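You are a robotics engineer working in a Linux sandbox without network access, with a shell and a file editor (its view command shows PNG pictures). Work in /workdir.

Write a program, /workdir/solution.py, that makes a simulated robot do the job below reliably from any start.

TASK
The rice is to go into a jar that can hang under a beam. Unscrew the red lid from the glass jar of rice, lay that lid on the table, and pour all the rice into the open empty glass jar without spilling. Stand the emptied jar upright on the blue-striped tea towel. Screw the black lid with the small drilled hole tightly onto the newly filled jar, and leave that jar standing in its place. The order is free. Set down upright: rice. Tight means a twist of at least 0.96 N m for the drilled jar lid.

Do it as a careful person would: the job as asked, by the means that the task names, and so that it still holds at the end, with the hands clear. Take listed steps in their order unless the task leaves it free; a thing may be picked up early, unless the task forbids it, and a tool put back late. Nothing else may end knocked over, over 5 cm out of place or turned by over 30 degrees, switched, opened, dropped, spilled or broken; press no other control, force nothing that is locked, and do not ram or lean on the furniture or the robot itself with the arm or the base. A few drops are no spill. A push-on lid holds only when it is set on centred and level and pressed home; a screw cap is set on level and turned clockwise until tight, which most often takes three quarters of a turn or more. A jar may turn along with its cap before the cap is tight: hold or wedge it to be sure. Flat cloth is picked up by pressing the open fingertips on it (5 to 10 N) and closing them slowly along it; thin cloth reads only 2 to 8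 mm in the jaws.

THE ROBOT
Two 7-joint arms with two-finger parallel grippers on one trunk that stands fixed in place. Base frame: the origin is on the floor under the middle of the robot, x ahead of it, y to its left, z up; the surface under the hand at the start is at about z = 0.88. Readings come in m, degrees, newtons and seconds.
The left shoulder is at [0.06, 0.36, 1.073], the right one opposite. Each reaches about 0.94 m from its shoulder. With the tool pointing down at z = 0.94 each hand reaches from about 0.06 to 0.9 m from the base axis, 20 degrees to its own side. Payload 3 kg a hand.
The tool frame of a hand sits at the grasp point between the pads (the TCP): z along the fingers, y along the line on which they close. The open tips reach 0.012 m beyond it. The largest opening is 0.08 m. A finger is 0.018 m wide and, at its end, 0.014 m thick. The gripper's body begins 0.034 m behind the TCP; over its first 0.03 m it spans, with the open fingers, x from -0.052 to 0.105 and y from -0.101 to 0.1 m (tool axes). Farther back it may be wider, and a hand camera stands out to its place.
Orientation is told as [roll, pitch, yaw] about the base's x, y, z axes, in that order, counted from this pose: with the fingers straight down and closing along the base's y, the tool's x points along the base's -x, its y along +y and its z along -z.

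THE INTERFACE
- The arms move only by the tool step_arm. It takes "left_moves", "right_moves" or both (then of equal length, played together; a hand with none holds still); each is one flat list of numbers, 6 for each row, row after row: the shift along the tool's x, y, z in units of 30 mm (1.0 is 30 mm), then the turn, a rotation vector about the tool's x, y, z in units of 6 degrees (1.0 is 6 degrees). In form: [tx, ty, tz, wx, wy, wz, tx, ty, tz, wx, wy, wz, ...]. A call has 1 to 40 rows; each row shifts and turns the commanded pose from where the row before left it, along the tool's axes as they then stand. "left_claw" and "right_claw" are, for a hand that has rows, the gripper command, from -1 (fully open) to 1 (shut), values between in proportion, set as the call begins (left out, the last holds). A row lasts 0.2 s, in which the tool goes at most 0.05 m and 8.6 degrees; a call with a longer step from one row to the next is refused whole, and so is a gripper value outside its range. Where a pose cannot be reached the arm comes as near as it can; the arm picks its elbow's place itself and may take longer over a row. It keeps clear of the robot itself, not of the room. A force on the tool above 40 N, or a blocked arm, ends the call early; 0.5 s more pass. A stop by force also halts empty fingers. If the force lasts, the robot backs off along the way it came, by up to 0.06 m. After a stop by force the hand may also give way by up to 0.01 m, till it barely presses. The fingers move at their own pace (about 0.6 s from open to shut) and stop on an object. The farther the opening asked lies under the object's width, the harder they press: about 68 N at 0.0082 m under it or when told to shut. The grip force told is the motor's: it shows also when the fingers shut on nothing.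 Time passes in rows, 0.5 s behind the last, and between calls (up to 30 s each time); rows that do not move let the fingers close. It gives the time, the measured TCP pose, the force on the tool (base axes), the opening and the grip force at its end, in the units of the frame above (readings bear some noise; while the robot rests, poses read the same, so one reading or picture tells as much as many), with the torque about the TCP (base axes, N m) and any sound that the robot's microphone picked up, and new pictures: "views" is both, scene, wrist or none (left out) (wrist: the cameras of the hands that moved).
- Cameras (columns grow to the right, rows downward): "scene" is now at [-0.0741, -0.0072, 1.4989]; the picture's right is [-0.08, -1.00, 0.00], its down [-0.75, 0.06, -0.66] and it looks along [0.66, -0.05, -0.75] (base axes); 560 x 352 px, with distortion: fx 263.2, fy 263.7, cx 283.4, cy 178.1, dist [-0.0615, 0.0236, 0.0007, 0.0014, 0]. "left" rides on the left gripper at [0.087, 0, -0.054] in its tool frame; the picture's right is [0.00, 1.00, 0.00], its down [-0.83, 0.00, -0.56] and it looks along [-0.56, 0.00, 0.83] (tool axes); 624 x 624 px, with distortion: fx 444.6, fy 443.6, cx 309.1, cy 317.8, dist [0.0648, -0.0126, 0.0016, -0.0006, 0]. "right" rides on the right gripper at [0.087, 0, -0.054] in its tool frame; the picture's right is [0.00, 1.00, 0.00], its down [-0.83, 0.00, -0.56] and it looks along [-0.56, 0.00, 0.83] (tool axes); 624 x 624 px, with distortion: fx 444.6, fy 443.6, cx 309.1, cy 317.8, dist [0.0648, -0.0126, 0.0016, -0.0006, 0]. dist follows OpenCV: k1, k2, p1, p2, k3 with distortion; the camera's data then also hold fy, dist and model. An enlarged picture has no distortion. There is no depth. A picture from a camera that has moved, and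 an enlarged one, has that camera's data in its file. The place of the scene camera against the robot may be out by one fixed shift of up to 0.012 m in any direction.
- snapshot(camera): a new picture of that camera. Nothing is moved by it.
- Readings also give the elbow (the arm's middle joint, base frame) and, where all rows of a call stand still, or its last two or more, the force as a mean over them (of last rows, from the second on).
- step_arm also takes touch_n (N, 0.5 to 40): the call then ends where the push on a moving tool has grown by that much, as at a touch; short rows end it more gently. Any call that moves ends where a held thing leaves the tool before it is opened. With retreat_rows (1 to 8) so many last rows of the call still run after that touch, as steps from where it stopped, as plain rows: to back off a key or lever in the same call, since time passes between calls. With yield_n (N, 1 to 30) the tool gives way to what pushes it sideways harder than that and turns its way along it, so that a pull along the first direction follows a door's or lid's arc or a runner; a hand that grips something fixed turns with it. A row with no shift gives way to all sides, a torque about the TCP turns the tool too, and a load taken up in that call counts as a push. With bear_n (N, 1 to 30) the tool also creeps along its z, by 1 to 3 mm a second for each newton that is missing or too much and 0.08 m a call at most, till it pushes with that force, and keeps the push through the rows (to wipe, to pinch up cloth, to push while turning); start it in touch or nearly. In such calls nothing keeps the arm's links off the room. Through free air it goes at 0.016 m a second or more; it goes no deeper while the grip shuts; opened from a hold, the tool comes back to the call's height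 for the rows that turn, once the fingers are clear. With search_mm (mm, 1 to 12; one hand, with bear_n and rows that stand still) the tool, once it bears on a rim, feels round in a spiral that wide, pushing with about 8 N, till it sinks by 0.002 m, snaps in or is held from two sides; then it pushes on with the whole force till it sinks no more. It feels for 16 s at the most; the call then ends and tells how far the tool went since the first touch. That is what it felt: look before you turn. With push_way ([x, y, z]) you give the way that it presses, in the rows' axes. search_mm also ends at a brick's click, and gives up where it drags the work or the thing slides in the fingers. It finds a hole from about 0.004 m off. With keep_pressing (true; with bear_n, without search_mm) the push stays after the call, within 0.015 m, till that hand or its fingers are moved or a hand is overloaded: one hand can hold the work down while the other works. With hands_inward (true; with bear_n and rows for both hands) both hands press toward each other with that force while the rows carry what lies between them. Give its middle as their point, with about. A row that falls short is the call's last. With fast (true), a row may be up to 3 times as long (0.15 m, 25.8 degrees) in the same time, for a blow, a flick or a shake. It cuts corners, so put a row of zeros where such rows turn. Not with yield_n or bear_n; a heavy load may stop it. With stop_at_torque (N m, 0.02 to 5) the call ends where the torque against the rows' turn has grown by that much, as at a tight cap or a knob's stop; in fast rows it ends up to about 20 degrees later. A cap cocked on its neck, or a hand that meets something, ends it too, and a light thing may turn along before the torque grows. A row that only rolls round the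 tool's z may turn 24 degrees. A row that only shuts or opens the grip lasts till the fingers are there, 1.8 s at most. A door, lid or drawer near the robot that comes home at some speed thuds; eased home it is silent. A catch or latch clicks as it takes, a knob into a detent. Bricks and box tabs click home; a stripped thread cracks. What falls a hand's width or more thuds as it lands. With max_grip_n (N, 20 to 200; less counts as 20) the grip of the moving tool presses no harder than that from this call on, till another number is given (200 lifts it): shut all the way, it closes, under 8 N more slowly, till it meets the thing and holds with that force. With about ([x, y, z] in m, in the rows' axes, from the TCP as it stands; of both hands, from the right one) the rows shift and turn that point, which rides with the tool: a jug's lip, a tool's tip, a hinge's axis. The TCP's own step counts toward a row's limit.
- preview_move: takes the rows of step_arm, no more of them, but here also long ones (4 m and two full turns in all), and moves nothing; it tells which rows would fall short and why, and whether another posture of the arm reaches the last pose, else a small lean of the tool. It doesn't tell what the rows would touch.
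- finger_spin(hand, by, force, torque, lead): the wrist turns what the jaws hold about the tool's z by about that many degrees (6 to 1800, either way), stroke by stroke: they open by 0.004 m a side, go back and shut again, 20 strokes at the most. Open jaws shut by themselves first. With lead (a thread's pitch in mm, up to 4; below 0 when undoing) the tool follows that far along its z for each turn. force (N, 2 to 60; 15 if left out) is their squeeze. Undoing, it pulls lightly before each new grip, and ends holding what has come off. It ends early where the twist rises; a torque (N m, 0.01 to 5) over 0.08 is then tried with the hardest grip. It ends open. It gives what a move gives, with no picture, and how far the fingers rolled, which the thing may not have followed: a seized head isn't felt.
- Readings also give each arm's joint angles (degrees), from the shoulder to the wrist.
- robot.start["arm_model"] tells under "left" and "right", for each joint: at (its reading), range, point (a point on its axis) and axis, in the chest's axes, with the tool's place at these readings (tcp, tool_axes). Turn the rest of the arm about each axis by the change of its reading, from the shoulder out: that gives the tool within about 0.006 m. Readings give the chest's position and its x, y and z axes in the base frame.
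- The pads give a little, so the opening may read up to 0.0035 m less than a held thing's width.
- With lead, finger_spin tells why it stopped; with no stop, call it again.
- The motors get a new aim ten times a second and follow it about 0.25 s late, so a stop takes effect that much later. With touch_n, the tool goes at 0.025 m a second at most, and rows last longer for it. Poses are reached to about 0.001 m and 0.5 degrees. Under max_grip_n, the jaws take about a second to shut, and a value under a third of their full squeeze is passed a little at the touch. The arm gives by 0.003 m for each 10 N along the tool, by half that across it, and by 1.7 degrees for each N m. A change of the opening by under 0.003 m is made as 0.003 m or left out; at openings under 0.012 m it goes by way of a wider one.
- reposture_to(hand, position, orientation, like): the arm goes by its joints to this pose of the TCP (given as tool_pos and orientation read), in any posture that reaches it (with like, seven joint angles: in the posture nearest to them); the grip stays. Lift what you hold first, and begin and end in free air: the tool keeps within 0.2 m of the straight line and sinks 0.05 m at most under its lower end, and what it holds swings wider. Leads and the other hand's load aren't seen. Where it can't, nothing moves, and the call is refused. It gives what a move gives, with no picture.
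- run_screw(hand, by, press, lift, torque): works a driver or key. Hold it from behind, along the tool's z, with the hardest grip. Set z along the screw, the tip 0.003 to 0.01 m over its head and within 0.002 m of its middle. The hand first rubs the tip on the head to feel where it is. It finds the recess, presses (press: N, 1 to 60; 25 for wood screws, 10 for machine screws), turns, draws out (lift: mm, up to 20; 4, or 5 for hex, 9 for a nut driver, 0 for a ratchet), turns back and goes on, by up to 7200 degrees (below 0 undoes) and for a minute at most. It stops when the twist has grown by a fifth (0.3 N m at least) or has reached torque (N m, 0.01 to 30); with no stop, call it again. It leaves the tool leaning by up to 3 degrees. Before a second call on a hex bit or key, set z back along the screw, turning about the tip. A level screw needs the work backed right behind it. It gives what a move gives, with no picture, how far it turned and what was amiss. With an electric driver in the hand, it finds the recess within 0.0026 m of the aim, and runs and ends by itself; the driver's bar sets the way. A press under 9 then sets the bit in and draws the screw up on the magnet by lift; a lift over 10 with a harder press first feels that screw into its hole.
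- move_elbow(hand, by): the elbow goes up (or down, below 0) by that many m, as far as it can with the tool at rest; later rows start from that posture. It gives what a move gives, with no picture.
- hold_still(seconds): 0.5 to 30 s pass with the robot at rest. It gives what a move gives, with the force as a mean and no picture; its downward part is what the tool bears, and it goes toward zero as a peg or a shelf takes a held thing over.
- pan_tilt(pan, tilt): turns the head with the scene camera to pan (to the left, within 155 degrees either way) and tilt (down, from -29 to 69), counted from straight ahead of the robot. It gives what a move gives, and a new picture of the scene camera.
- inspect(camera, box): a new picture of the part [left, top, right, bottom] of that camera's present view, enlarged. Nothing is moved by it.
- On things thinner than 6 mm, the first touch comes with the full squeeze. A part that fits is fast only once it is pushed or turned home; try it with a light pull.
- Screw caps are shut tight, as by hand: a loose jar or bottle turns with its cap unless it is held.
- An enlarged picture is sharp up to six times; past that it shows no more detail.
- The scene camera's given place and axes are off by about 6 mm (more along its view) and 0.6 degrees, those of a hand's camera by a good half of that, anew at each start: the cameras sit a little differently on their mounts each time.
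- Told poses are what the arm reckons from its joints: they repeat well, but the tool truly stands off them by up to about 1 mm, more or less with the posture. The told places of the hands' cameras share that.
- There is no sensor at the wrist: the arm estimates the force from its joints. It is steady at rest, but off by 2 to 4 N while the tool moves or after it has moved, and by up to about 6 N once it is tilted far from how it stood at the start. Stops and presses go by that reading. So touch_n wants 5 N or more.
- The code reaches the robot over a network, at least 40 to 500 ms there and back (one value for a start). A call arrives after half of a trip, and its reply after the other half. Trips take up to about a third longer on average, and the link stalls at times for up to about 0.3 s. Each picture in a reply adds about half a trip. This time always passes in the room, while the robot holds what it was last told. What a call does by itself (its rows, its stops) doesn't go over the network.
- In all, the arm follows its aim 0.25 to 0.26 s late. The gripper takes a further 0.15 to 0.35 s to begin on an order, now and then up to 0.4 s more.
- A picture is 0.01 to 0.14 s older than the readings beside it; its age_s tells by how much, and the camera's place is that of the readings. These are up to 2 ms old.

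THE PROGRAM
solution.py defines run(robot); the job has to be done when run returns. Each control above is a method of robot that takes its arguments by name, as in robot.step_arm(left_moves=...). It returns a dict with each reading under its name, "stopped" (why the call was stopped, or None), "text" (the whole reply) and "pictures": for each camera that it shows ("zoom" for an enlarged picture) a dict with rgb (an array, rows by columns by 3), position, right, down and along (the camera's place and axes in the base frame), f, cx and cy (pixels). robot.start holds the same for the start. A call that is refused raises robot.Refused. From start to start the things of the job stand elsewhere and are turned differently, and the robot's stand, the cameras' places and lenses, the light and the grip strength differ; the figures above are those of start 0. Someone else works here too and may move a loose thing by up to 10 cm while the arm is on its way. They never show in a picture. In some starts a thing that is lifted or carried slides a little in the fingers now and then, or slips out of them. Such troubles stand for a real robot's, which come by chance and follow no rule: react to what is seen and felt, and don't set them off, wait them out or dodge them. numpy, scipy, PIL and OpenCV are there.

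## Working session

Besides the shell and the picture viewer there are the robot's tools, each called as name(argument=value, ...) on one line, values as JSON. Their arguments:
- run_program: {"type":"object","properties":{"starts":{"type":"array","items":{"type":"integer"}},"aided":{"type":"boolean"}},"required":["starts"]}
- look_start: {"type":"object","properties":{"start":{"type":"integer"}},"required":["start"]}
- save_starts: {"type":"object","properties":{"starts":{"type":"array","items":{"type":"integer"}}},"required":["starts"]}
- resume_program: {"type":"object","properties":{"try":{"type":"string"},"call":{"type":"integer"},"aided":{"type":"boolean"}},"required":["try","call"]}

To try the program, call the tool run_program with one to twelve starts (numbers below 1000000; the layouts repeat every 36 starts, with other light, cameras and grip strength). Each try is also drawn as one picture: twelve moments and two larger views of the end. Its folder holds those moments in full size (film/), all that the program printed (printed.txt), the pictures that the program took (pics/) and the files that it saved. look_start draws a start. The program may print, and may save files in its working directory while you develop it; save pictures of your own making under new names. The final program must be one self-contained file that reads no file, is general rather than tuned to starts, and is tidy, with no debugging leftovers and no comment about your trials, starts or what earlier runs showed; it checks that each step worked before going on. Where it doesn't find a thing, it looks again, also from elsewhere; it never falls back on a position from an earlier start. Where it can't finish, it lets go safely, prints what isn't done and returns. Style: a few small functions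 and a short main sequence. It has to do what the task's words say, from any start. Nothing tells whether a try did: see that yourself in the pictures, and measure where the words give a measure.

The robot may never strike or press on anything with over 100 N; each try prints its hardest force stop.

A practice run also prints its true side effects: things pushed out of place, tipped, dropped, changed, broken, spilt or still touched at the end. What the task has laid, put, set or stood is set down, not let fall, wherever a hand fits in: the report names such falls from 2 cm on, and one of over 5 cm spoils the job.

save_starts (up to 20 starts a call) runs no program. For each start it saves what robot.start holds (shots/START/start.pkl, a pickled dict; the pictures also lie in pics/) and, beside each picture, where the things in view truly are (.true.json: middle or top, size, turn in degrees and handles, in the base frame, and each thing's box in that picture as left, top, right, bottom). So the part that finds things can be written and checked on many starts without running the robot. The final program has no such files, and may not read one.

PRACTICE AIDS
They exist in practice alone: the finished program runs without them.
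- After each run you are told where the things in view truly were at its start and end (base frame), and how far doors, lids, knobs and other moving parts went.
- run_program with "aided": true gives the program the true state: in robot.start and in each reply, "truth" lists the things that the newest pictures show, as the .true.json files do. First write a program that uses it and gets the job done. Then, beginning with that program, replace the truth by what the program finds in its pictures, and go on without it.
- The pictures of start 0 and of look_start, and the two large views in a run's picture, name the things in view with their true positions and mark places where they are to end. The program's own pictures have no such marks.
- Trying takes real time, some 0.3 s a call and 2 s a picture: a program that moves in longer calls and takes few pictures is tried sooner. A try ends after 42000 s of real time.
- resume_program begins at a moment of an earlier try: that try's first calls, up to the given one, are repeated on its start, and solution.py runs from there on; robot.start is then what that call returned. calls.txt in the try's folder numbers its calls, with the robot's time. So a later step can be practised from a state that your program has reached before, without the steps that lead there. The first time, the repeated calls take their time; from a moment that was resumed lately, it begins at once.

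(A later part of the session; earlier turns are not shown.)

View /workdir/dev/v.png

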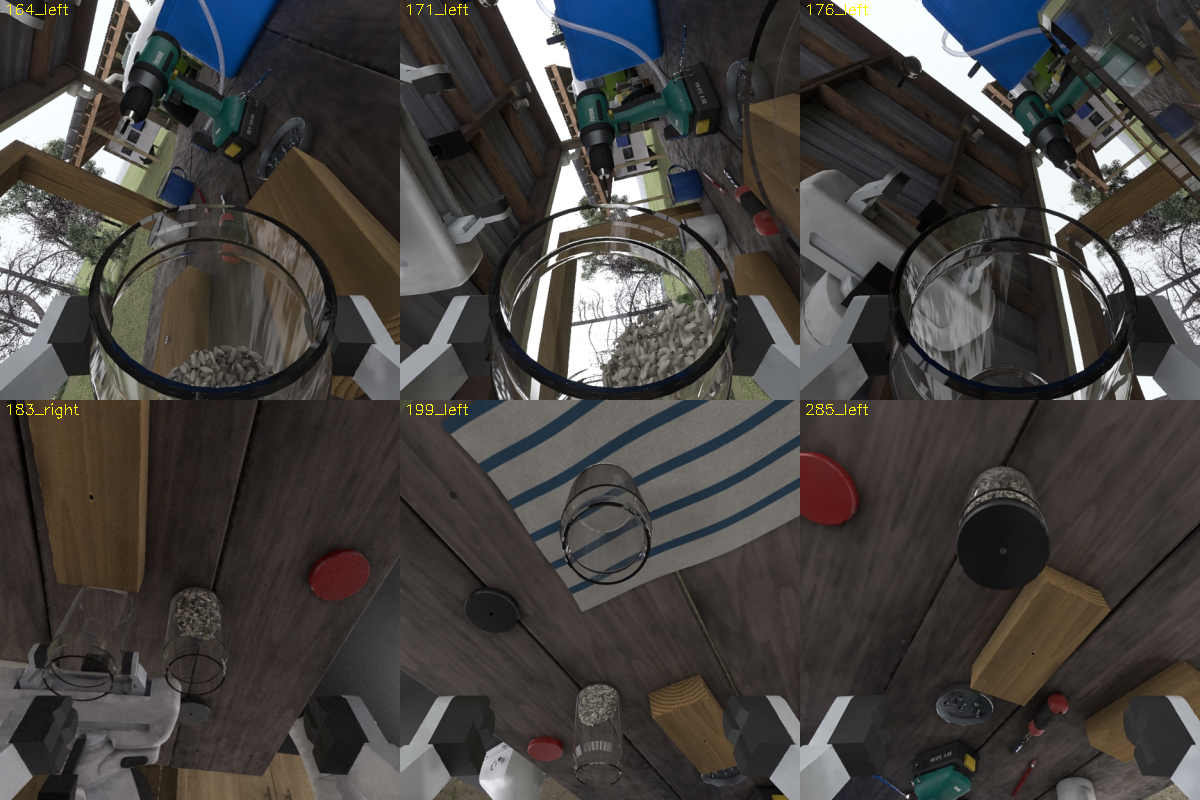

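```bash
cd /workdir; wc -l src/*.py; cat src/1_base.py src/2_kin.py
```

```text
  162 src/1_base.py
  163 src/2_kin.py
  230 src/3_vision.py
  160 src/4_plan.py
  401 src/5_job.py
 1116 total
"""Refill the rice into the empty jar, close that jar and stand the emptied one on the towel.

One hand holds a jar from the side while the other looks and works from above.
Poses are 4x4 matrices in the base frame, heights are counted from the table top,
and headings are degrees about the vertical.
"""
import contextlib
import copy
import warnings
from collections import namedtuple
from dataclasses import dataclass

import cv2
import numpy as np
from scipy import ndimage
from scipy.spatial.distance import cdist
from scipy.spatial.transform import Rotation

TABLE = 0.88
JAR_RADIUS, JAR_HEIGHT, RIM_RADIUS = 0.036, 0.125, 0.030
LID_RADIUS, LID_HEIGHT, CLOSED_HEIGHT = 0.0335, 0.011, 0.127
HOLD_HEIGHT = 0.062     # where the side hand takes a jar
HOLD_SHORT = 0.004      # its TCP stays this far short of the jar's axis
LOOK_HEIGHT = 0.14      # TCP over a thing while the hand camera measures it
STANDOFF = 0.07         # the side hand comes down this far behind a jar
CARRY_LIFT = 0.04
LOWEST = 0.014          # TCP height that keeps the fingertips just off the table
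TILTS = list(range(0, 166, 15))
LAST_LOOK = 5           # so many of those tilts are safe before the rice runs
LID_GRIP = 0.128        # TCP height for twisting a lid on a jar
EASY_PLACE = (0.42, -0.1)
ATTEMPTS = 4
STROKE = 28             # degrees each way that the two hands leave each other for twisting
SURE = 0.44             # the likeness from which a thing counts as seen
TIGHT = 1.4             # N m, with a reserve over the 0.96 asked
REST = np.radians([-25, -12, 0, 92, 0, 100, -115])      # hand high at its side, camera looking inward
LOOKOUTS = np.radians([[50, -46, 0, 116, 0, 110, 50], [35, -15, 0, 92, 0, 105, 5]])
UP = np.array([0.0, 0.0, 1.0])


class Trouble(Exception):
    """A step did not work."""


@dataclass(eq=False)
class Thing:
    """A jar or lid, told by its round top."""
    name: str
    colour: str             # "red", "black" or "glass"
    top: float
    xy: np.ndarray = None   # None while it does not stand on the table


# ---------------------------------------------------------------- poses

def towards(heading):
    return np.array([np.cos(np.radians(heading)), np.sin(np.radians(heading)), 0.0])


def heading_of(way):
    return np.degrees(np.arctan2(way[1], way[0]))


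def make_pose(position, x, z):
    return np.vstack([np.column_stack([x, np.cross(z, x), z, position]), [0, 0, 0, 1]])


def rim_points(xy, height, count):
    return np.array([[*xy, TABLE + height] + RIM_RADIUS * towards(360 * i / count) for i in range(count)])


def from_above(xy, height, heading):
    """Fingers down, with the hand camera on the side of the heading."""
    return make_pose([*xy, TABLE + height], towards(heading), -UP)


def from_side(xy, heading, lift=0.0, back=0.0):
    """Fingers level along the heading, camera on top, round a jar at xy."""
    way = towards(heading)
    return make_pose([*xy, TABLE + HOLD_HEIGHT + lift] - (HOLD_SHORT + back) * way, UP, way)


def shifted(pose, by):
    moved = pose.copy()
    moved[:3, 3] += by
    return moved


def height_of(pose):
    return pose[2, 3] - TABLE


def at_height(pose, height):
    return shifted(pose, (height - height_of(pose)) * UP)


def placed(pose, xy, height, turn):
    """The pose turned about the vertical and brought to another place."""
    spin = Rotation.from_euler("z", turn, degrees=True).as_matrix()
    return make_pose([*xy, TABLE + height], spin @ pose[:3, 0], spin @ pose[:3, 2])


def drawing_back(pose):
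    """Poses that take an open hand off a thing: back along the fingers, then up."""
    back = shifted(pose, -STANDOFF * pose[:3, 2])
    return [back, at_height(back, max(height_of(back) + 0.07, 0.22))]


def looking_round(pose):
    """Poses that show the thing under a hand from other sides and from farther back."""
    return [*(placed(pose, pose[:2, 3], height_of(pose), turn) for turn in (60, -60, 0)), shifted(pose, 0.12 * pose[:3, 0])]


def pouring(xy, heading, side, tilt):
    """Side hand rolled so that its jar tips into the jar at xy."""
    way, angle = towards(heading + 90 * side), np.radians(tilt)
    before = np.interp(tilt, [0, 45, 75, 135, 165], [0.075, 0.035, 0.016, 0.014, 0.02])
    over = np.interp(tilt, [0, 45, 75, 105, 135, 165], [CARRY_LIFT, 0.035, 0.018, 0.009, 0.009, 0.022])
    axis = UP * np.cos(angle) + way * np.sin(angle)
    to_lip = (JAR_HEIGHT - HOLD_HEIGHT) * axis + LID_RADIUS * (way * np.cos(angle) - UP * np.sin(angle))
    lip = [*xy, TABLE + JAR_HEIGHT + over] - before * way
    return make_pose(lip - to_lip - HOLD_SHORT * towards(heading), axis, towards(heading))


def tipping(pose, xy, tilts):
    """Pouring poses at these tilts for a hand that has come beside the jar at xy."""
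    side = -np.sign(pose[:2, 1] @ (xy - pose[:2, 3]))
    return np.array([pouring(xy, heading_of(pose[:3, 2]), side, tilt) for tilt in tilts])


def spin_between(first, last):
    return Rotation.from_matrix(last[..., :3, :3] @ np.swapaxes(first[..., :3, :3], -1, -2)).as_rotvec()


def blend(first, last, share):
    """The pose, or poses, that share of the way from first to last."""
    poses = first + share * (last - first)
    poses[..., :3, :3] = Rotation.from_rotvec(share * spin_between(first, last)).as_matrix() @ first[..., :3, :3]
    return poses


def shares(first, last, reach, turn):
    """Even shares of the way from first to last, in steps of at most reach m and turn degrees."""
    length = np.linalg.norm((last - first)[..., :3, 3], axis=-1).max()
    angle = np.degrees(np.linalg.norm(spin_between(first, last), axis=-1).max())
    count = int(max(length / reach, angle / turn)) + 1
    return np.arange(1, count + 1) / count


def unlike(poses, pose):
    """How much some poses differ from one; 1 stands for about 0.07 m or 40 degrees."""
    return np.linalg.norm((poses - pose) * [1, 1, 1, 15], axis=(-2, -1))


def ways(first, last):
    """Legs that rise, cross over and sink to the last pose: straight, round either side, or higher up."""
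    across = towards(heading_of((last - first)[:3, 3]) + 90)
    for aside, higher in ((0, 0), (-0.12, 0), (0.12, 0), (0, 0.11)):
        start, end = (at_height(pose, max(height_of(first), height_of(last)) + higher) for pose in (first, last))
        yield [start, *(shifted(blend(start, end, share), aside * across) for share in (0.3, 0.7)), end, last]


# ---------------------------------------------------------------- arm model

CAMERA = (0.087, 0, -0.054)
# Balls (x, y, z, radius) in the tool frame that cover the hand, and a jar held in it.
HAND = np.array(
    [(0, y, z, 0.03) for y in (-0.072, -0.025, 0.025, 0.072) for z in (-0.062, -0.092)]
    + [(0, y, z, 0.012) for y in (-0.047, 0.047) for z in (0, -0.02)]
    + [(0, 0, z, 0.046) for z in (-0.15, -0.2, -0.245)]
    + [(-0.027, 0, -0.076, 0.025), (0, -0.055, -0.125, 0.035), (0, 0.06, -0.125, 0.025),
       (0.094, 0, -0.064, 0.021), (0.055, 0, -0.068, 0.015)])
NOTHING = np.zeros((0, 4))
# Ways to hold a thing: the TCP's height while it stands on the table, and the balls that cover it.
Grip = namedtuple("Grip", "height balls")
BY_SIDE = Grip(HOLD_HEIGHT, np.array([(x, 0, HOLD_SHORT, JAR_RADIUS) for x in (-0.035, 0, 0.035)]))
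BY_NECK = Grip(0.117, np.array([(0, 0, z, JAR_RADIUS) for z in (0.02, 0.055, 0.09)]))
BY_EDGE = Grip(LOWEST, np.array([(x, 0, 0.003, 0.012) for x in (-0.025, 0.025)]))


class Linkage:
    """Kinematics of one arm, for many postures (rows of seven angles, radians) at once."""

    def __init__(self, model, chest):
        self.zero, self.limits = np.radians(model["at"]), np.radians(model["range"]).T
        self.points = np.add(model["point"], chest)
        self.axes = model["axis"] / np.linalg.norm(model["axis"], axis=1, keepdims=True)
        self.tool = make_pose(np.add(model["tcp"], chest), *np.array(model["tool_axes"])[::2])

    def forward(self, postures):
        """The tool poses, and a point and the axis of each joint."""
        frame, points, axes = np.tile(np.eye(4), (len(postures), 1, 1)), [], []
        for point, axis, angle in zip(self.points, self.axes, (postures - self.zero).T):
            points.append(frame[:, :3, :3] @ point + frame[:, :3, 3])
            axes.append(frame[:, :3, :3] @ axis)
            joint = np.tile(np.eye(4), (len(postures), 1, 1))
            joint[:, :3, :3] = Rotation.from_rotvec(np.outer(angle, axis)).as_matrix()
            joint[:, :3, 3] = point - joint[:, :3, :3] @ point
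            frame = frame @ joint
        return frame @ self.tool, np.stack(points, 1), np.stack(axes, 1)

    def follow(self, postures, goals, rounds):
        """Go to the goal poses by the least joint motion, as the arm does; and which got there."""
        for _ in range(rounds):
            poses, points, axes = self.forward(postures)
            miss = np.hstack([(goals - poses)[:, :3, 3], 0.3 * spin_between(poses, goals)])
            rates = np.concatenate([np.cross(axes, poses[:, None, :3, 3] - points), 0.3 * axes], 2)
            damped = rates.transpose(0, 2, 1) @ rates + 1e-4 * np.eye(6)
            change = (rates @ np.linalg.solve(damped, miss[..., None]))[..., 0]
            change /= np.maximum(1, np.abs(change).max(1, keepdims=True) / 0.4)
            postures = np.clip(postures + change, *self.limits)
        return postures, np.abs(miss).max(1) < 0.002

    def balls(self, postures, load=NOTHING):
        """Balls (x, y, z, radius) that cover the arm, from the shoulder out, and its load."""
        poses, points, axes = self.forward(postures)
        shoulder, upper, elbow, wrist = (points[:, joint] for joint in (1, 2, 3, 5))
        forearm = axes[:, 4] * np.sum(axes[:, 4] * (elbow - wrist), 1, keepdims=True)
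        links = [(shoulder + k * axes[:, 1], 0.07) for k in (-0.065, 0, 0.065)]
        links += [(shoulder + k * (upper - shoulder), 0.07) for k in (0.25, 0.5, 0.75, 1)]
        links += [(elbow + k * axes[:, 3], 0.068) for k in (-0.05, 0.05)]
        links += [(wrist + k * forearm, 0.065) for k in (0.9, 0.7, 0.5)]
        links += [(wrist + k * forearm - 0.075 * axes[:, 5], 0.055) for k in (0.4, 0.2, 0)]
        links += [(wrist, 0.06)]
        arm = np.stack([np.column_stack([centre, np.full(len(centre), r)]) for centre, r in links], 1)
        hand = np.tile(np.vstack([HAND, load]), (len(postures), 1, 1))
        hand[..., :3] = hand[..., :3] @ poses[:, :3, :3].transpose(0, 2, 1) + poses[:, None, :3, 3]
        return np.concatenate([arm, hand], 1)


class Arm:
    """One arm with its gripper and camera."""

    def __init__(self, robot, hand, readings):
        self.robot, self.hand, self.readings = robot, hand, readings
        self.links = Linkage(readings["arm_model"][hand], readings["chest position"])
        self.camera_error = np.zeros(3)     # along the tool's axes
        self.camera_doubt = 0.008           # how far it may still be off along z
        self.load = self.grip = None        # the thing that it carries, and how

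    def read(self, name):
        return np.array(self.readings[f"{self.hand}_{name}"])

    @property
    def pose(self):
        axes = Rotation.from_euler("xyz", self.read("orientation"), degrees=True).as_matrix()
        return make_pose(self.read("tool_pos"), -axes[:, 0], -axes[:, 2])

    @property
    def posture(self):
        return np.radians(self.read("joint angles"))

    @property
    def holds(self):
        """Whether the jaws are shut on something as wide as a jar or a lid."""
        return 0.055 < self.read("width") < 0.075

    def call(self, control, **arguments):
        """Run a control; return whether it ended at the touch or torque that was asked for."""
        reply = getattr(self.robot, control)(**arguments)
        self.readings.update(reply)
        stop = reply["stopped"] or ("out of reach" if "out of reach" in reply["text"] else "")
        if self.load and (not self.holds or "left the tool" in stop):
            lost, self.load = self.load, None
            raise Trouble(f"the {lost.name} slipped out of the hand")
        if stop and "asked" not in stop:
            raise Trouble(f"the {self.hand} arm did not get through: {stop}")
        return bool(stop)

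    def step(self, rows, **options):
        return any(self.call("step_arm", **{f"{self.hand}_moves": np.ravel(rows[i:i + 40]).tolist()}, **options)
                   for i in range(0, len(rows), 40))

    def move(self, *goals, reach=0.02, turn=5, **options):
        """Go straight from pose to pose, by at most reach m and turn degrees a row."""
        poses = [self.pose]
        for goal in goals:
            poses += [blend(poses[-1], goal, share) for share in shares(poses[-1], goal, reach, turn)]
        changes = np.linalg.inv(poses[:-1]) @ poses[1:]
        turns = Rotation.from_matrix(changes[:, :3, :3]).as_rotvec(degrees=True)
        return self.step(np.hstack([changes[:, :3, 3] / 0.03, turns / 6]), **options)

    def jaws(self, shut):
        if not shut:
            self.load = None
        self.step(np.zeros((5, 6)), **{f"{self.hand}_claw": 1 if shut else -1})
        if shut and not self.holds:
            raise Trouble(f"the {self.hand} hand shut on nothing")

    def seat(self):
        """Feel round with the lid in the jaws till it sinks over the jar's neck."""
        with contextlib.suppress(Trouble):
            self.step(np.zeros((5, 6)), bear_n=10, search_mm=5)

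    def touch_down(self, height):
        """Sink until something stops the hand, as expected with the TCP at about this height, or to the lowest."""
        for _ in range(6):
            before = self.pose
            touched = self.move(at_height(before, max(height - 0.012, LOWEST)), reach=0.002, touch_n=6)
            stays = height_of(before) - height_of(self.pose) < 0.0015
            if height_of(self.pose) < LOWEST + 0.002 or touched and stays:
                return
        raise Trouble(f"the {self.hand} hand felt nothing under it")

    def travel(self, goal, room):
        """Go by the joints to a posture, straight or by way of a higher one, whichever is clearest."""
        here, middle = self.posture, (self.posture + goal) / 2
        vias = [middle + np.radians([0, -lean, 0, -lean, 0, 0, 0]) for lean in (0, 12, 25)] + [REST, *LOOKOUTS]
        via = min(vias, key=lambda via: room.risk(np.vstack([np.linspace(here, via, 15), np.linspace(via, goal, 15)])))
        for first, last in ((here, via), (via, goal)):
            for posture in np.linspace(first, last, int(np.abs(last - first).max() / 0.8) + 2)[1:]:
                poses = self.links.forward(np.linspace(self.posture, posture, 5)[1:])[0]
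                angles = Rotation.from_matrix(poses[-1, :3, :3] * [-1, 1, -1]).as_euler("xyz", degrees=True)
                try:
                    self.call("reposture_to", hand=self.hand, position=poses[-1, :3, 3].tolist(),
                              orientation=angles.tolist(), like=np.degrees(posture).tolist())
                except self.robot.Refused:
                    self.move(*poses)

    def picture(self):
        picture = self.robot.snapshot(camera=self.hand)["pictures"][self.hand]
        return {**picture, "rgb": picture["rgb"].astype(np.float32),
                "position": picture["position"] - self.pose[:3, :3] @ self.camera_error}
```

```bash
cd /workdir; cat src/3_vision.py
```

```text
# ---------------------------------------------------------------- vision

# The circles that show on each kind of thing: (radius, depth under its top, weight).
LID_CIRCLES = [(0.0328, 0, 0.75), (0.034, LID_HEIGHT, 0.25)]
JAR_CIRCLES = [(0.0285, 0, 0.3), (0.0308, 0, 0.3), (0.0345, 0.027, 0.3), (0.035, JAR_HEIGHT, 0.1)]


def level_grid(middle, span, step):
    """Points on the table top, up to span from middle."""
    offsets = np.arange(-round(span / step), round(span / step) + 1) * step
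    x, y = np.meshgrid(middle[0] + offsets, middle[1] + offsets, indexing="ij")
    return np.dstack([x, y, np.full_like(x, TABLE)])


def colours_at(picture, points):
    """The picture's colours at a grid of points, and which of the points it shows."""
    rays = points - picture["position"]
    depth = np.maximum(rays @ picture["along"], 1e-3)
    x, y = rays @ picture["right"] / depth, rays @ picture["down"] / depth
    k1, k2, p1, p2, _ = picture.get("dist", np.zeros(5))
    square = np.minimum(x * x + y * y, 3)
    bend = 1 + k1 * square + k2 * square ** 2
    column = picture["cx"] + picture["f"] * (x * bend + 2 * p1 * x * y + p2 * (square + 2 * x * x))
    row = picture["cy"] + picture.get("fy", picture["f"]) * (y * bend + 2 * p2 * x * y + p1 * (square + 2 * y * y))
    rgb = np.asarray(picture["rgb"], np.float32)
    shown = (column > 0) & (row > 0) & (column < rgb.shape[1] - 1) & (row < rgb.shape[0] - 1)
    return cv2.remap(rgb, column.astype(np.float32), row.astype(np.float32), cv2.INTER_LINEAR,
                     borderMode=cv2.BORDER_REPLICATE), shown


def circle_match(picture, grid, radius):
    """For each grid point, how well the edges round it follow a circle (0 to 1)."""
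    step = np.linalg.norm(grid[0, 1] - grid[0, 0])
    colours, shown = colours_at(picture, grid)
    light = cv2.GaussianBlur(np.log(colours + 12), (0, 0), 0.8)
    slope = np.gradient(light, axis=0) + 1j * np.gradient(light, axis=1)
    edges = shown * (slope ** 2).sum(2) / ((np.abs(slope) ** 2).sum(2) + 0.04 ** 2)
    reach = int(radius / step) + 3
    row, column = np.mgrid[-reach:reach + 1, -reach:reach + 1]
    band = np.exp(-0.5 * (np.hypot(row, column) - radius / step) ** 2)
    circle = band / band.sum() * np.exp(2j * np.arctan2(column, row))
    return cv2.filter2D(edges.real, -1, circle.real) + cv2.filter2D(edges.imag, -1, circle.imag)


def outline_match(picture, grid, circles, top):
    return sum(weight * circle_match(picture, grid + (top - depth) * UP, radius) for radius, depth, weight in circles)


def likeness(picture, grid, thing):
    """For each grid point, how much it looks as if the thing stood there."""
    score = outline_match(picture, grid, JAR_CIRCLES if thing.colour == "glass" else LID_CIRCLES, thing.top)
    colours, _ = colours_at(picture, grid + thing.top * UP)
    size = int(0.04 / np.linalg.norm(grid[0, 1] - grid[0, 0]))
    red, green, blue = cv2.split(cv2.blur(colours, (size, size)))
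    is_red = red > 1.6 * green
    is_black = (red < 1.15 * blue + 6) & (green < 100)
    return score * {"red": is_red, "black": is_black, "glass": ~is_red}[thing.colour]


def peak(grid, score):
    best = np.unravel_index(score.argmax(), score.shape)
    return grid[best][:2], score[best]


def locate(picture, grid, thing, raised=0.0, allowed=True):
    """The best likeness on the grid and its place, with the camera taken to be raised by so much."""
    xy, match = peak(grid, allowed * likeness({**picture, "position": picture["position"] + raised * UP}, grid, thing))
    return match, tuple(xy)


def camera_error(pictures, poses, thing):
    """The camera's offset (tool axes) at which pictures from several poses agree on a thing's place."""
    grid, fits = level_grid(thing.xy, 0.07, 0.0005), []
    terms = np.vstack([np.hstack([np.eye(2), pose[:2, :2]]) for pose in poses])
    for raised in np.arange(-0.02, 0.021, 0.002):
        matches, places = zip(*(locate(picture, grid, thing, raised) for picture in pictures))
        answer = np.linalg.lstsq(terms, np.hstack(places), rcond=None)[0]
        miss = np.linalg.norm(terms @ answer - np.hstack(places))
        if miss < 0.004 and np.mean(matches) > SURE:
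            fits.append((miss - 0.01 * np.mean(matches), *answer[2:], raised))
    if not fits:
        raise Trouble(f"the pictures of the {thing.name} do not agree")
    return np.array(min(fits)[1:])


def slip_of(arm, last, wedged):
    """How a side hand has to shift, and roll if the jar is wedged in its jaws, to make up for the jar's slipping."""
    picture, grid = arm.picture(), level_grid((0, 0), 0.046, 0.001)
    between_pads = np.all(np.abs(grid[..., :2]) < (0.0085, 0.0025), axis=-1)

    def fit(slip):
        frame = from_side((0, 0), 0) @ slip @ np.linalg.inv(arm.pose)
        view = {**picture, **{key: frame[:3, :3] @ picture[key] for key in ("position", "right", "down", "along")}}
        view["position"] += frame[:3, 3]
        return outline_match(view, grid, JAR_CIRCLES[:3], JAR_HEIGHT)[between_pads].max() - 0.25 * unlike(slip, last)

    return max((make_pose([slid, 0, 0], towards(roll), UP) for slid in np.arange(-0.016, 0.021, 0.002)
                for roll in (range(-15, 16, 3) if wedged else [0])), key=fit)


def shows_rice(picture, xy):
    """Whether the bottom of the jar at xy looks grainy."""
    light = np.log(colours_at(picture, level_grid(xy, 0.02, 0.0005) + 0.015 * UP)[0][..., 1] + 12)
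    return np.median(np.abs(cv2.GaussianBlur(light, (0, 0), 1) - cv2.GaussianBlur(light, (0, 0), 5))) > 0.03


def towel_depth(pictures, grid):
    """For each grid point, how far inside the edge of the blue-striped towel it lies."""
    step = np.linalg.norm(grid[0, 1] - grid[0, 0])
    window = np.ones((int(0.03 / step) | 1,) * 2, np.uint8)
    stripes = np.zeros(grid.shape[:2], np.uint8)
    for picture in pictures:
        colours, shown = colours_at(picture, grid)
        cloth = cv2.morphologyEx(colours, cv2.MORPH_CLOSE, window) + 5
        red, green, blue = cv2.split((colours + 5) / cloth)
        on_white = cloth.max(2) < 1.4 * cloth.min(2)
        stripes |= shown & on_white & (red < 0.6) & (blue > np.maximum(1.3 * red, 1.1 * green)) & (blue > 0.45)
    return inside(hull(largest_part(stripes > 0, cv2.dilate(stripes, window, iterations=2))), step)


def background(picture, grid, sample):
    """The picture above the fingers as two masks: the table's colour at the sample points, and the ground's."""
    light = np.log(cv2.medianBlur(picture["rgb"][:int(0.72 * len(picture["rgb"]))].astype(np.uint8), 9) + 6.0)
    colours, shown = colours_at({**picture, "rgb": light}, grid)
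    if not (shown & sample).any():
        return None
    red, green, blue = cv2.split(light - np.median(colours[shown & sample], axis=0))
    table = (np.hypot(red - green, blue - green) < 0.15) & (np.abs(green) < 0.65)
    ground = (red - green > -0.45) & (red - green < -0.02) & (blue - green < -0.08)
    return {**picture, "rgb": np.dstack([table, ground])}


def votes(masks, points):
    """How many of the masks show each point, how many show table behind it, and how many ground."""
    views = [colours_at(mask, points) for mask in masks]
    behind = sum(shown[..., None] & (kinds > 0.5) for kinds, shown in views)
    return sum(shown for _, shown in views), behind[..., 0], behind[..., 1]


def hull(mask):
    filled = np.zeros(mask.shape, np.uint8)
    if mask.any():
        cv2.fillConvexPoly(filled, cv2.convexHull(cv2.findNonZero(mask.astype(np.uint8))), 1)
    return filled > 0


def largest_part(mask, joined):
    labels, _ = ndimage.label(joined)
    return mask & (labels == np.bincount(labels.ravel(), mask.ravel()).argmax())


def inside(mask, step):
    """How far inside the mask each of its points lies."""
    return ndimage.distance_transform_edt(mask) * step


class Table:
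    """What is known of the table: the things of the job, the towel, free places and clutter."""

    MIDDLE, STEP = (0.5, -0.1), 0.01

    def __init__(self, things):
        self.things = things
        self.blind = []     # hand poses from which a thing was not seen
        self.grid = level_grid(self.MIDDLE, 0.7, self.STEP)
        self.towel = self.free = np.zeros(self.grid.shape[:2])
        self.set_clutter(np.where(self.grid[..., 0] > 0.3, 0.27, 0.13))

    def standing(self, but=()):
        return [thing for thing in self.things if thing.xy is not None and thing not in but]

    def distance_to_things(self, grid, but=()):
        places = [thing.xy for thing in self.standing(but)] + [(np.inf, np.inf)]
        return cdist(grid[..., :2].reshape(-1, 2), places).min(1).reshape(grid.shape[:2])

    def guesses(self, pictures, thing):
        """The likeliest places of a thing, by the two pictures that show it best."""
        grid = level_grid(self.MIDDLE, 0.5, 0.00125)
        scores = np.sort([ndimage.maximum_filter(likeness(picture, grid, thing), 9) for picture in pictures], 0)
        score = cv2.blur(scores[-2:].mean(0), (7, 7)) * (self.distance_to_things(grid, [thing]) > 0.06)
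        for _ in range(3):
            xy, _ = peak(grid, score)
            yield xy
            score *= np.linalg.norm(grid[..., :2] - xy, axis=-1) > 0.06

    def see_towel(self, pictures):
        self.towel = towel_depth(pictures, level_grid(self.MIDDLE, 0.7, self.STEP / 4))[::4, ::4]

    def see_clutter(self, pictures):
        """Anything may stand as high as it can without hiding table or ground that was seen."""
        near = self.distance_to_things(self.grid)
        masks = [background(picture, self.grid, (near > 0.05) & (near < 0.1)) for picture in pictures]
        masks = [mask for mask in masks if mask]
        shown, bare, _ = votes(masks, self.grid)
        top = (bare > 0.5 * shown) | (near < 0.05)
        self.free = inside(largest_part(top, top), self.STEP)
        hidden = (self.grid[..., 0] > 0.25) & (near > 0.05) & (inside(self.towel == 0, self.STEP) > 0.05)
        heights = np.zeros(hidden.shape)
        for height in np.arange(0, 0.27, self.STEP):
            shown, bare, ground = votes(masks, self.grid + height * UP)
            hidden &= (shown > 0) & (bare + ground == 0)
            heights += self.STEP * hidden
        self.set_clutter(np.maximum(heights, ndimage.maximum_filter(heights * (heights > 0.2), 11)))

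    def set_clutter(self, heights):
        self.heights = heights
        self.space = inside(heights[..., None] <= np.arange(40) * self.STEP, self.STEP)

    def clutter_gap(self, points):
        cells = np.round((points - self.grid[0, 0]) / self.STEP).astype(int)
        return self.space[tuple(np.moveaxis(np.clip(cells, 0, np.array(self.space.shape) - 1), -1, 0))]

    def spots(self, allowed, near, count):
        """Allowed places, well apart, the nearest to a point first."""
        places, chosen = self.grid[allowed][:, :2], []
        for place in places[np.argsort(np.linalg.norm(places - near, axis=1))]:
            if len(chosen) < count and all(np.linalg.norm(place - other) > 0.06 for other in chosen):
                chosen.append(place)
        return chosen

    def free_spots(self, near, count, but=()):
        return self.spots((self.free > 0.07) & (self.distance_to_things(self.grid, but) > 0.13), near, count)

    def on_towel(self, xy):
        return self.towel[tuple(np.round((xy - self.grid[0, 0, :2]) / self.STEP).astype(int))] > JAR_RADIUS

    def towel_spots(self):
        return self.spots(self.towel > 0.8 * self.towel.max(), (0, 0), 3)
```

```bash
cd /workdir; cat src/4_plan.py
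```

```text
# ---------------------------------------------------------------- planning

FOREARM = 9     # the first ball beyond the elbow
MAST = np.array([(-0.15, 0, z, 0.1) for z in np.arange(1.0, 1.6, 0.1)])
ARM_BASES = np.array([(0.06, y, z, 0.095) for y in (-0.36, 0.36) for z in (0.87, 0.97, 1.07)])
ARM_MARGINS = np.r_[[0.025] * (FOREARM + 7), [0] * len(HAND)]    # the robot keeps these to itself
TWISTING = [(0.002, STROKE), (0.002, -STROKE), (0.04, -STROKE)]


class Room:
    """All that one arm has to keep clear of: the table, what stands on it, and the other arm's balls."""

    def __init__(self, links, table, other, but=()):
        self.links, self.table, self.things = links, table, table.standing(but)
        self.robot = np.vstack([MAST, ARM_BASES, *(other + np.outer(ARM_MARGINS, [0, 0, 0, 1]))])

    def without(self, thing):
        room = copy.copy(self)
        room.things = [other for other in self.things if other is not thing]
        return room

    def gaps(self, postures, load=NOTHING):
        """The free space round each ball of the forearm, the hand and its load."""
        balls = self.links.balls(postures, load)[:, FOREARM:]
        centres = balls[..., :3]
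        gaps = np.minimum(centres[..., 2] - TABLE + 0.012, self.table.clutter_gap(centres))
        for thing in self.things:
            beside = np.linalg.norm(centres[..., :2] - thing.xy, axis=-1) - JAR_RADIUS
            gaps = np.minimum(gaps, np.maximum(beside, centres[..., 2] - TABLE - thing.top) - 0.005)
        apart = cdist(centres.reshape(-1, 3), self.robot[:, :3]) - self.robot[:, 3]
        return np.minimum(gaps, apart.min(1).reshape(gaps.shape)) - balls[..., 3]

    def risk(self, postures):
        """How near things and how long a way through these postures is."""
        if np.any((postures < self.links.limits[0]) | (postures > self.links.limits[1])):
            return np.inf
        length = np.linalg.norm(np.diff(postures, axis=0), axis=1).sum()
        return np.exp(-self.gaps(postures).min(0) / 0.02).sum() + 0.1 * length


@dataclass
class Plan:
    """Legs of tool poses for one arm, with the posture at the end of each."""
    legs: list
    postures: list
    cost: float = 0.0


def begin(room, poses):
    """Plans that start at one of these poses, in the various postures that reach it."""
    seeds = np.radians([(a, b, 0, 110, c, 110, d) for a, b in ((-40, 30), (20, -20), (20, 30), (80, 0))
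                        for c in (-90, 0, 90) for d in (-140, 40)])
    goals = np.repeat(poses, len(seeds), axis=0)
    postures, reached = room.links.follow(np.tile(seeds, (len(poses), 1)), goals, 25)
    clear = reached & (room.gaps(postures).min(1) > 0)
    return [Plan([[goal]], [posture]) for goal, posture in zip(goals[clear], postures[clear])]


def extend(plans, choices, room, load=NOTHING, keep=60):
    """Add each leg of choices(last pose) to each plan; return those that are clear, the best first."""
    tries = [(plan, leg) for plan in plans for leg in choices(plan.legs[-1][-1])]
    if not tries:
        return []
    keys = np.array([[plan.legs[-1][-1], *leg] for plan, leg in tries])
    postures, costs = np.array([plan.postures[-1] for plan, _ in tries]), np.array([plan.cost for plan, _ in tries])
    gaps, spare = room.gaps(postures, load), np.full(postures.shape, np.inf)
    floor = np.minimum(gaps - 0.001, 0)     # what starts too near may come no nearer
    live, (low, high) = np.arange(len(tries)), room.links.limits
    for first, last in zip(keys.swapaxes(0, 1), keys.swapaxes(0, 1)[1:]):
        for share in shares(first, last, 0.035, 10):
            moved, reached = room.links.follow(postures[live], blend(first[live], last[live], share), 3)
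            costs[live] += 0.5 * np.linalg.norm(moved - postures[live], axis=1)
            postures[live] = moved
            gaps[live] = np.minimum(gaps[live], room.gaps(moved, load))
            spare[live] = np.minimum(spare[live], np.minimum(moved - low, high - moved))
            live = live[reached & np.all(gaps[live] > floor[live], axis=1) & (spare[live].min(1) > 0.05)]
            if not len(live):
                return []
    costs += np.exp(-gaps / 0.02).sum(1) + 4 * np.exp(-spare / 0.15).sum(1)
    costs += 10 * np.linalg.norm(np.diff(keys[..., :3, 3], axis=1), axis=-1).sum(1)
    costs += sum(20 * (unlike(keys, pose).min(1) < 1) for pose in room.table.blind)
    best = {}
    for i in live[np.argsort(costs[live])]:
        plan, leg = tries[i]
        best.setdefault(tuple(np.round(postures[i] / 0.3)), Plan(plan.legs + [leg], plan.postures + [postures[i]], costs[i]))
    return list(best.values())[:keep]


def plan_grasp(room, xy):
    """Plans for taking a jar from the side: come down behind it, then forward."""
    def approach(pose):
        heading = heading_of(pose[:3, 2])
        return [[from_side(xy, heading, back=STANDOFF), from_side(xy, heading)]]

    return extend(begin(room, [from_side(xy, heading, 0.16, STANDOFF) for heading in range(0, 360, 15)]), approach, room)


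def plan_reach(room, thing, stops=((LOOK_HEIGHT, 0),), headings=range(0, 360, 30)):
    """Plans for looking at a thing from above and going on through stops (height over it, turn)."""
    plans = begin(room, [from_above(thing.xy, thing.top + LOOK_HEIGHT, heading) for heading in headings])
    return extend(plans, lambda pose: [[placed(pose, thing.xy, thing.top + up, turn) for up, turn in stops]], room)


def plan_looking_round(room, thing):
    return extend(plan_reach(room, thing), lambda pose: [looking_round(pose)], room)


def plan_pick(room, thing, grip):
    return plan_reach(room, thing, [(grip.height - thing.top, 0)])


def plan_set_down(plans, room, spots, grip):
    """Add two legs: carry the load over one of the spots, and set it down and draw back."""
    def carry(pose):
        return [way for spot in spots for turn in range(-90, 91, 30)
                for way in ways(pose, placed(pose, spot, grip.height + CARRY_LIFT, turn))]

    def leave(pose):
        down = at_height(pose, grip.height)
        return [[down, *drawing_back(down)]]

    return extend(extend(plans[:30], carry, room, grip.balls, keep=200), leave, room)


def plan_pour(plans, room, xy):
    """Add two legs: carry the held jar beside the one at xy, and tip it over that one and back."""
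    def carry(pose):
        return [way for turn in range(-90, 91, 30) for side in (-1, 1)
                for way in ways(pose, pouring(xy, heading_of(pose[:3, 2]) + turn, side, 0))]

    def tip(pose):
        return [tipping(pose, xy, TILTS + TILTS[-2::-1])]

    return extend(extend(plans, carry, room, BY_SIDE.balls, keep=300), tip, room)


def plan_cap(plans, room, jar):
    """Add two legs: carry the held lid to where the hand camera measures a jar, and sink onto that."""
    def carry(pose):
        return [way for turn in range(-90, 91, 30) for way in ways(pose, placed(pose, jar.xy, jar.top + LOOK_HEIGHT, turn))]

    return extend(extend(plans[:30], carry, room, BY_EDGE.balls), lambda pose: [[at_height(pose, LID_GRIP)]], room)


def plan_watch(room, thing, blockers):
    """Plans that start where the hand camera sees most of a thing's top past the blocking balls."""
    edge = rim_points(thing.xy, thing.top, 12)

    def shown(pose):
        sight = np.linspace(edge, np.tile((pose @ [*CAMERA, 1])[:3], (len(edge), 1)), 20)
        return np.all(np.linalg.norm(sight[:, :, None] - blockers[:, :3], axis=-1) > blockers[:, 3], axis=(0, 2)).mean()

    poses = [from_above(thing.xy + out * towards(heading)[:2], thing.top + height, heading)
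             for heading in range(0, 360, 20) for height, out in ((0.15, 0.06), (0.15, 0.14), (0.25, 0.1), (0.25, 0.22), (0.25, 0.33))]
    plans = begin(room, poses)
    for plan in plans:
        plan.cost = 20 * (1 - shown(plan.legs[0][0])) + 4 * np.linalg.norm(plan.legs[0][0][:3, 3] - edge.mean(0))
    return extend([plan for plan in plans if plan.cost < 9], lambda pose: [[pose]], room)
```

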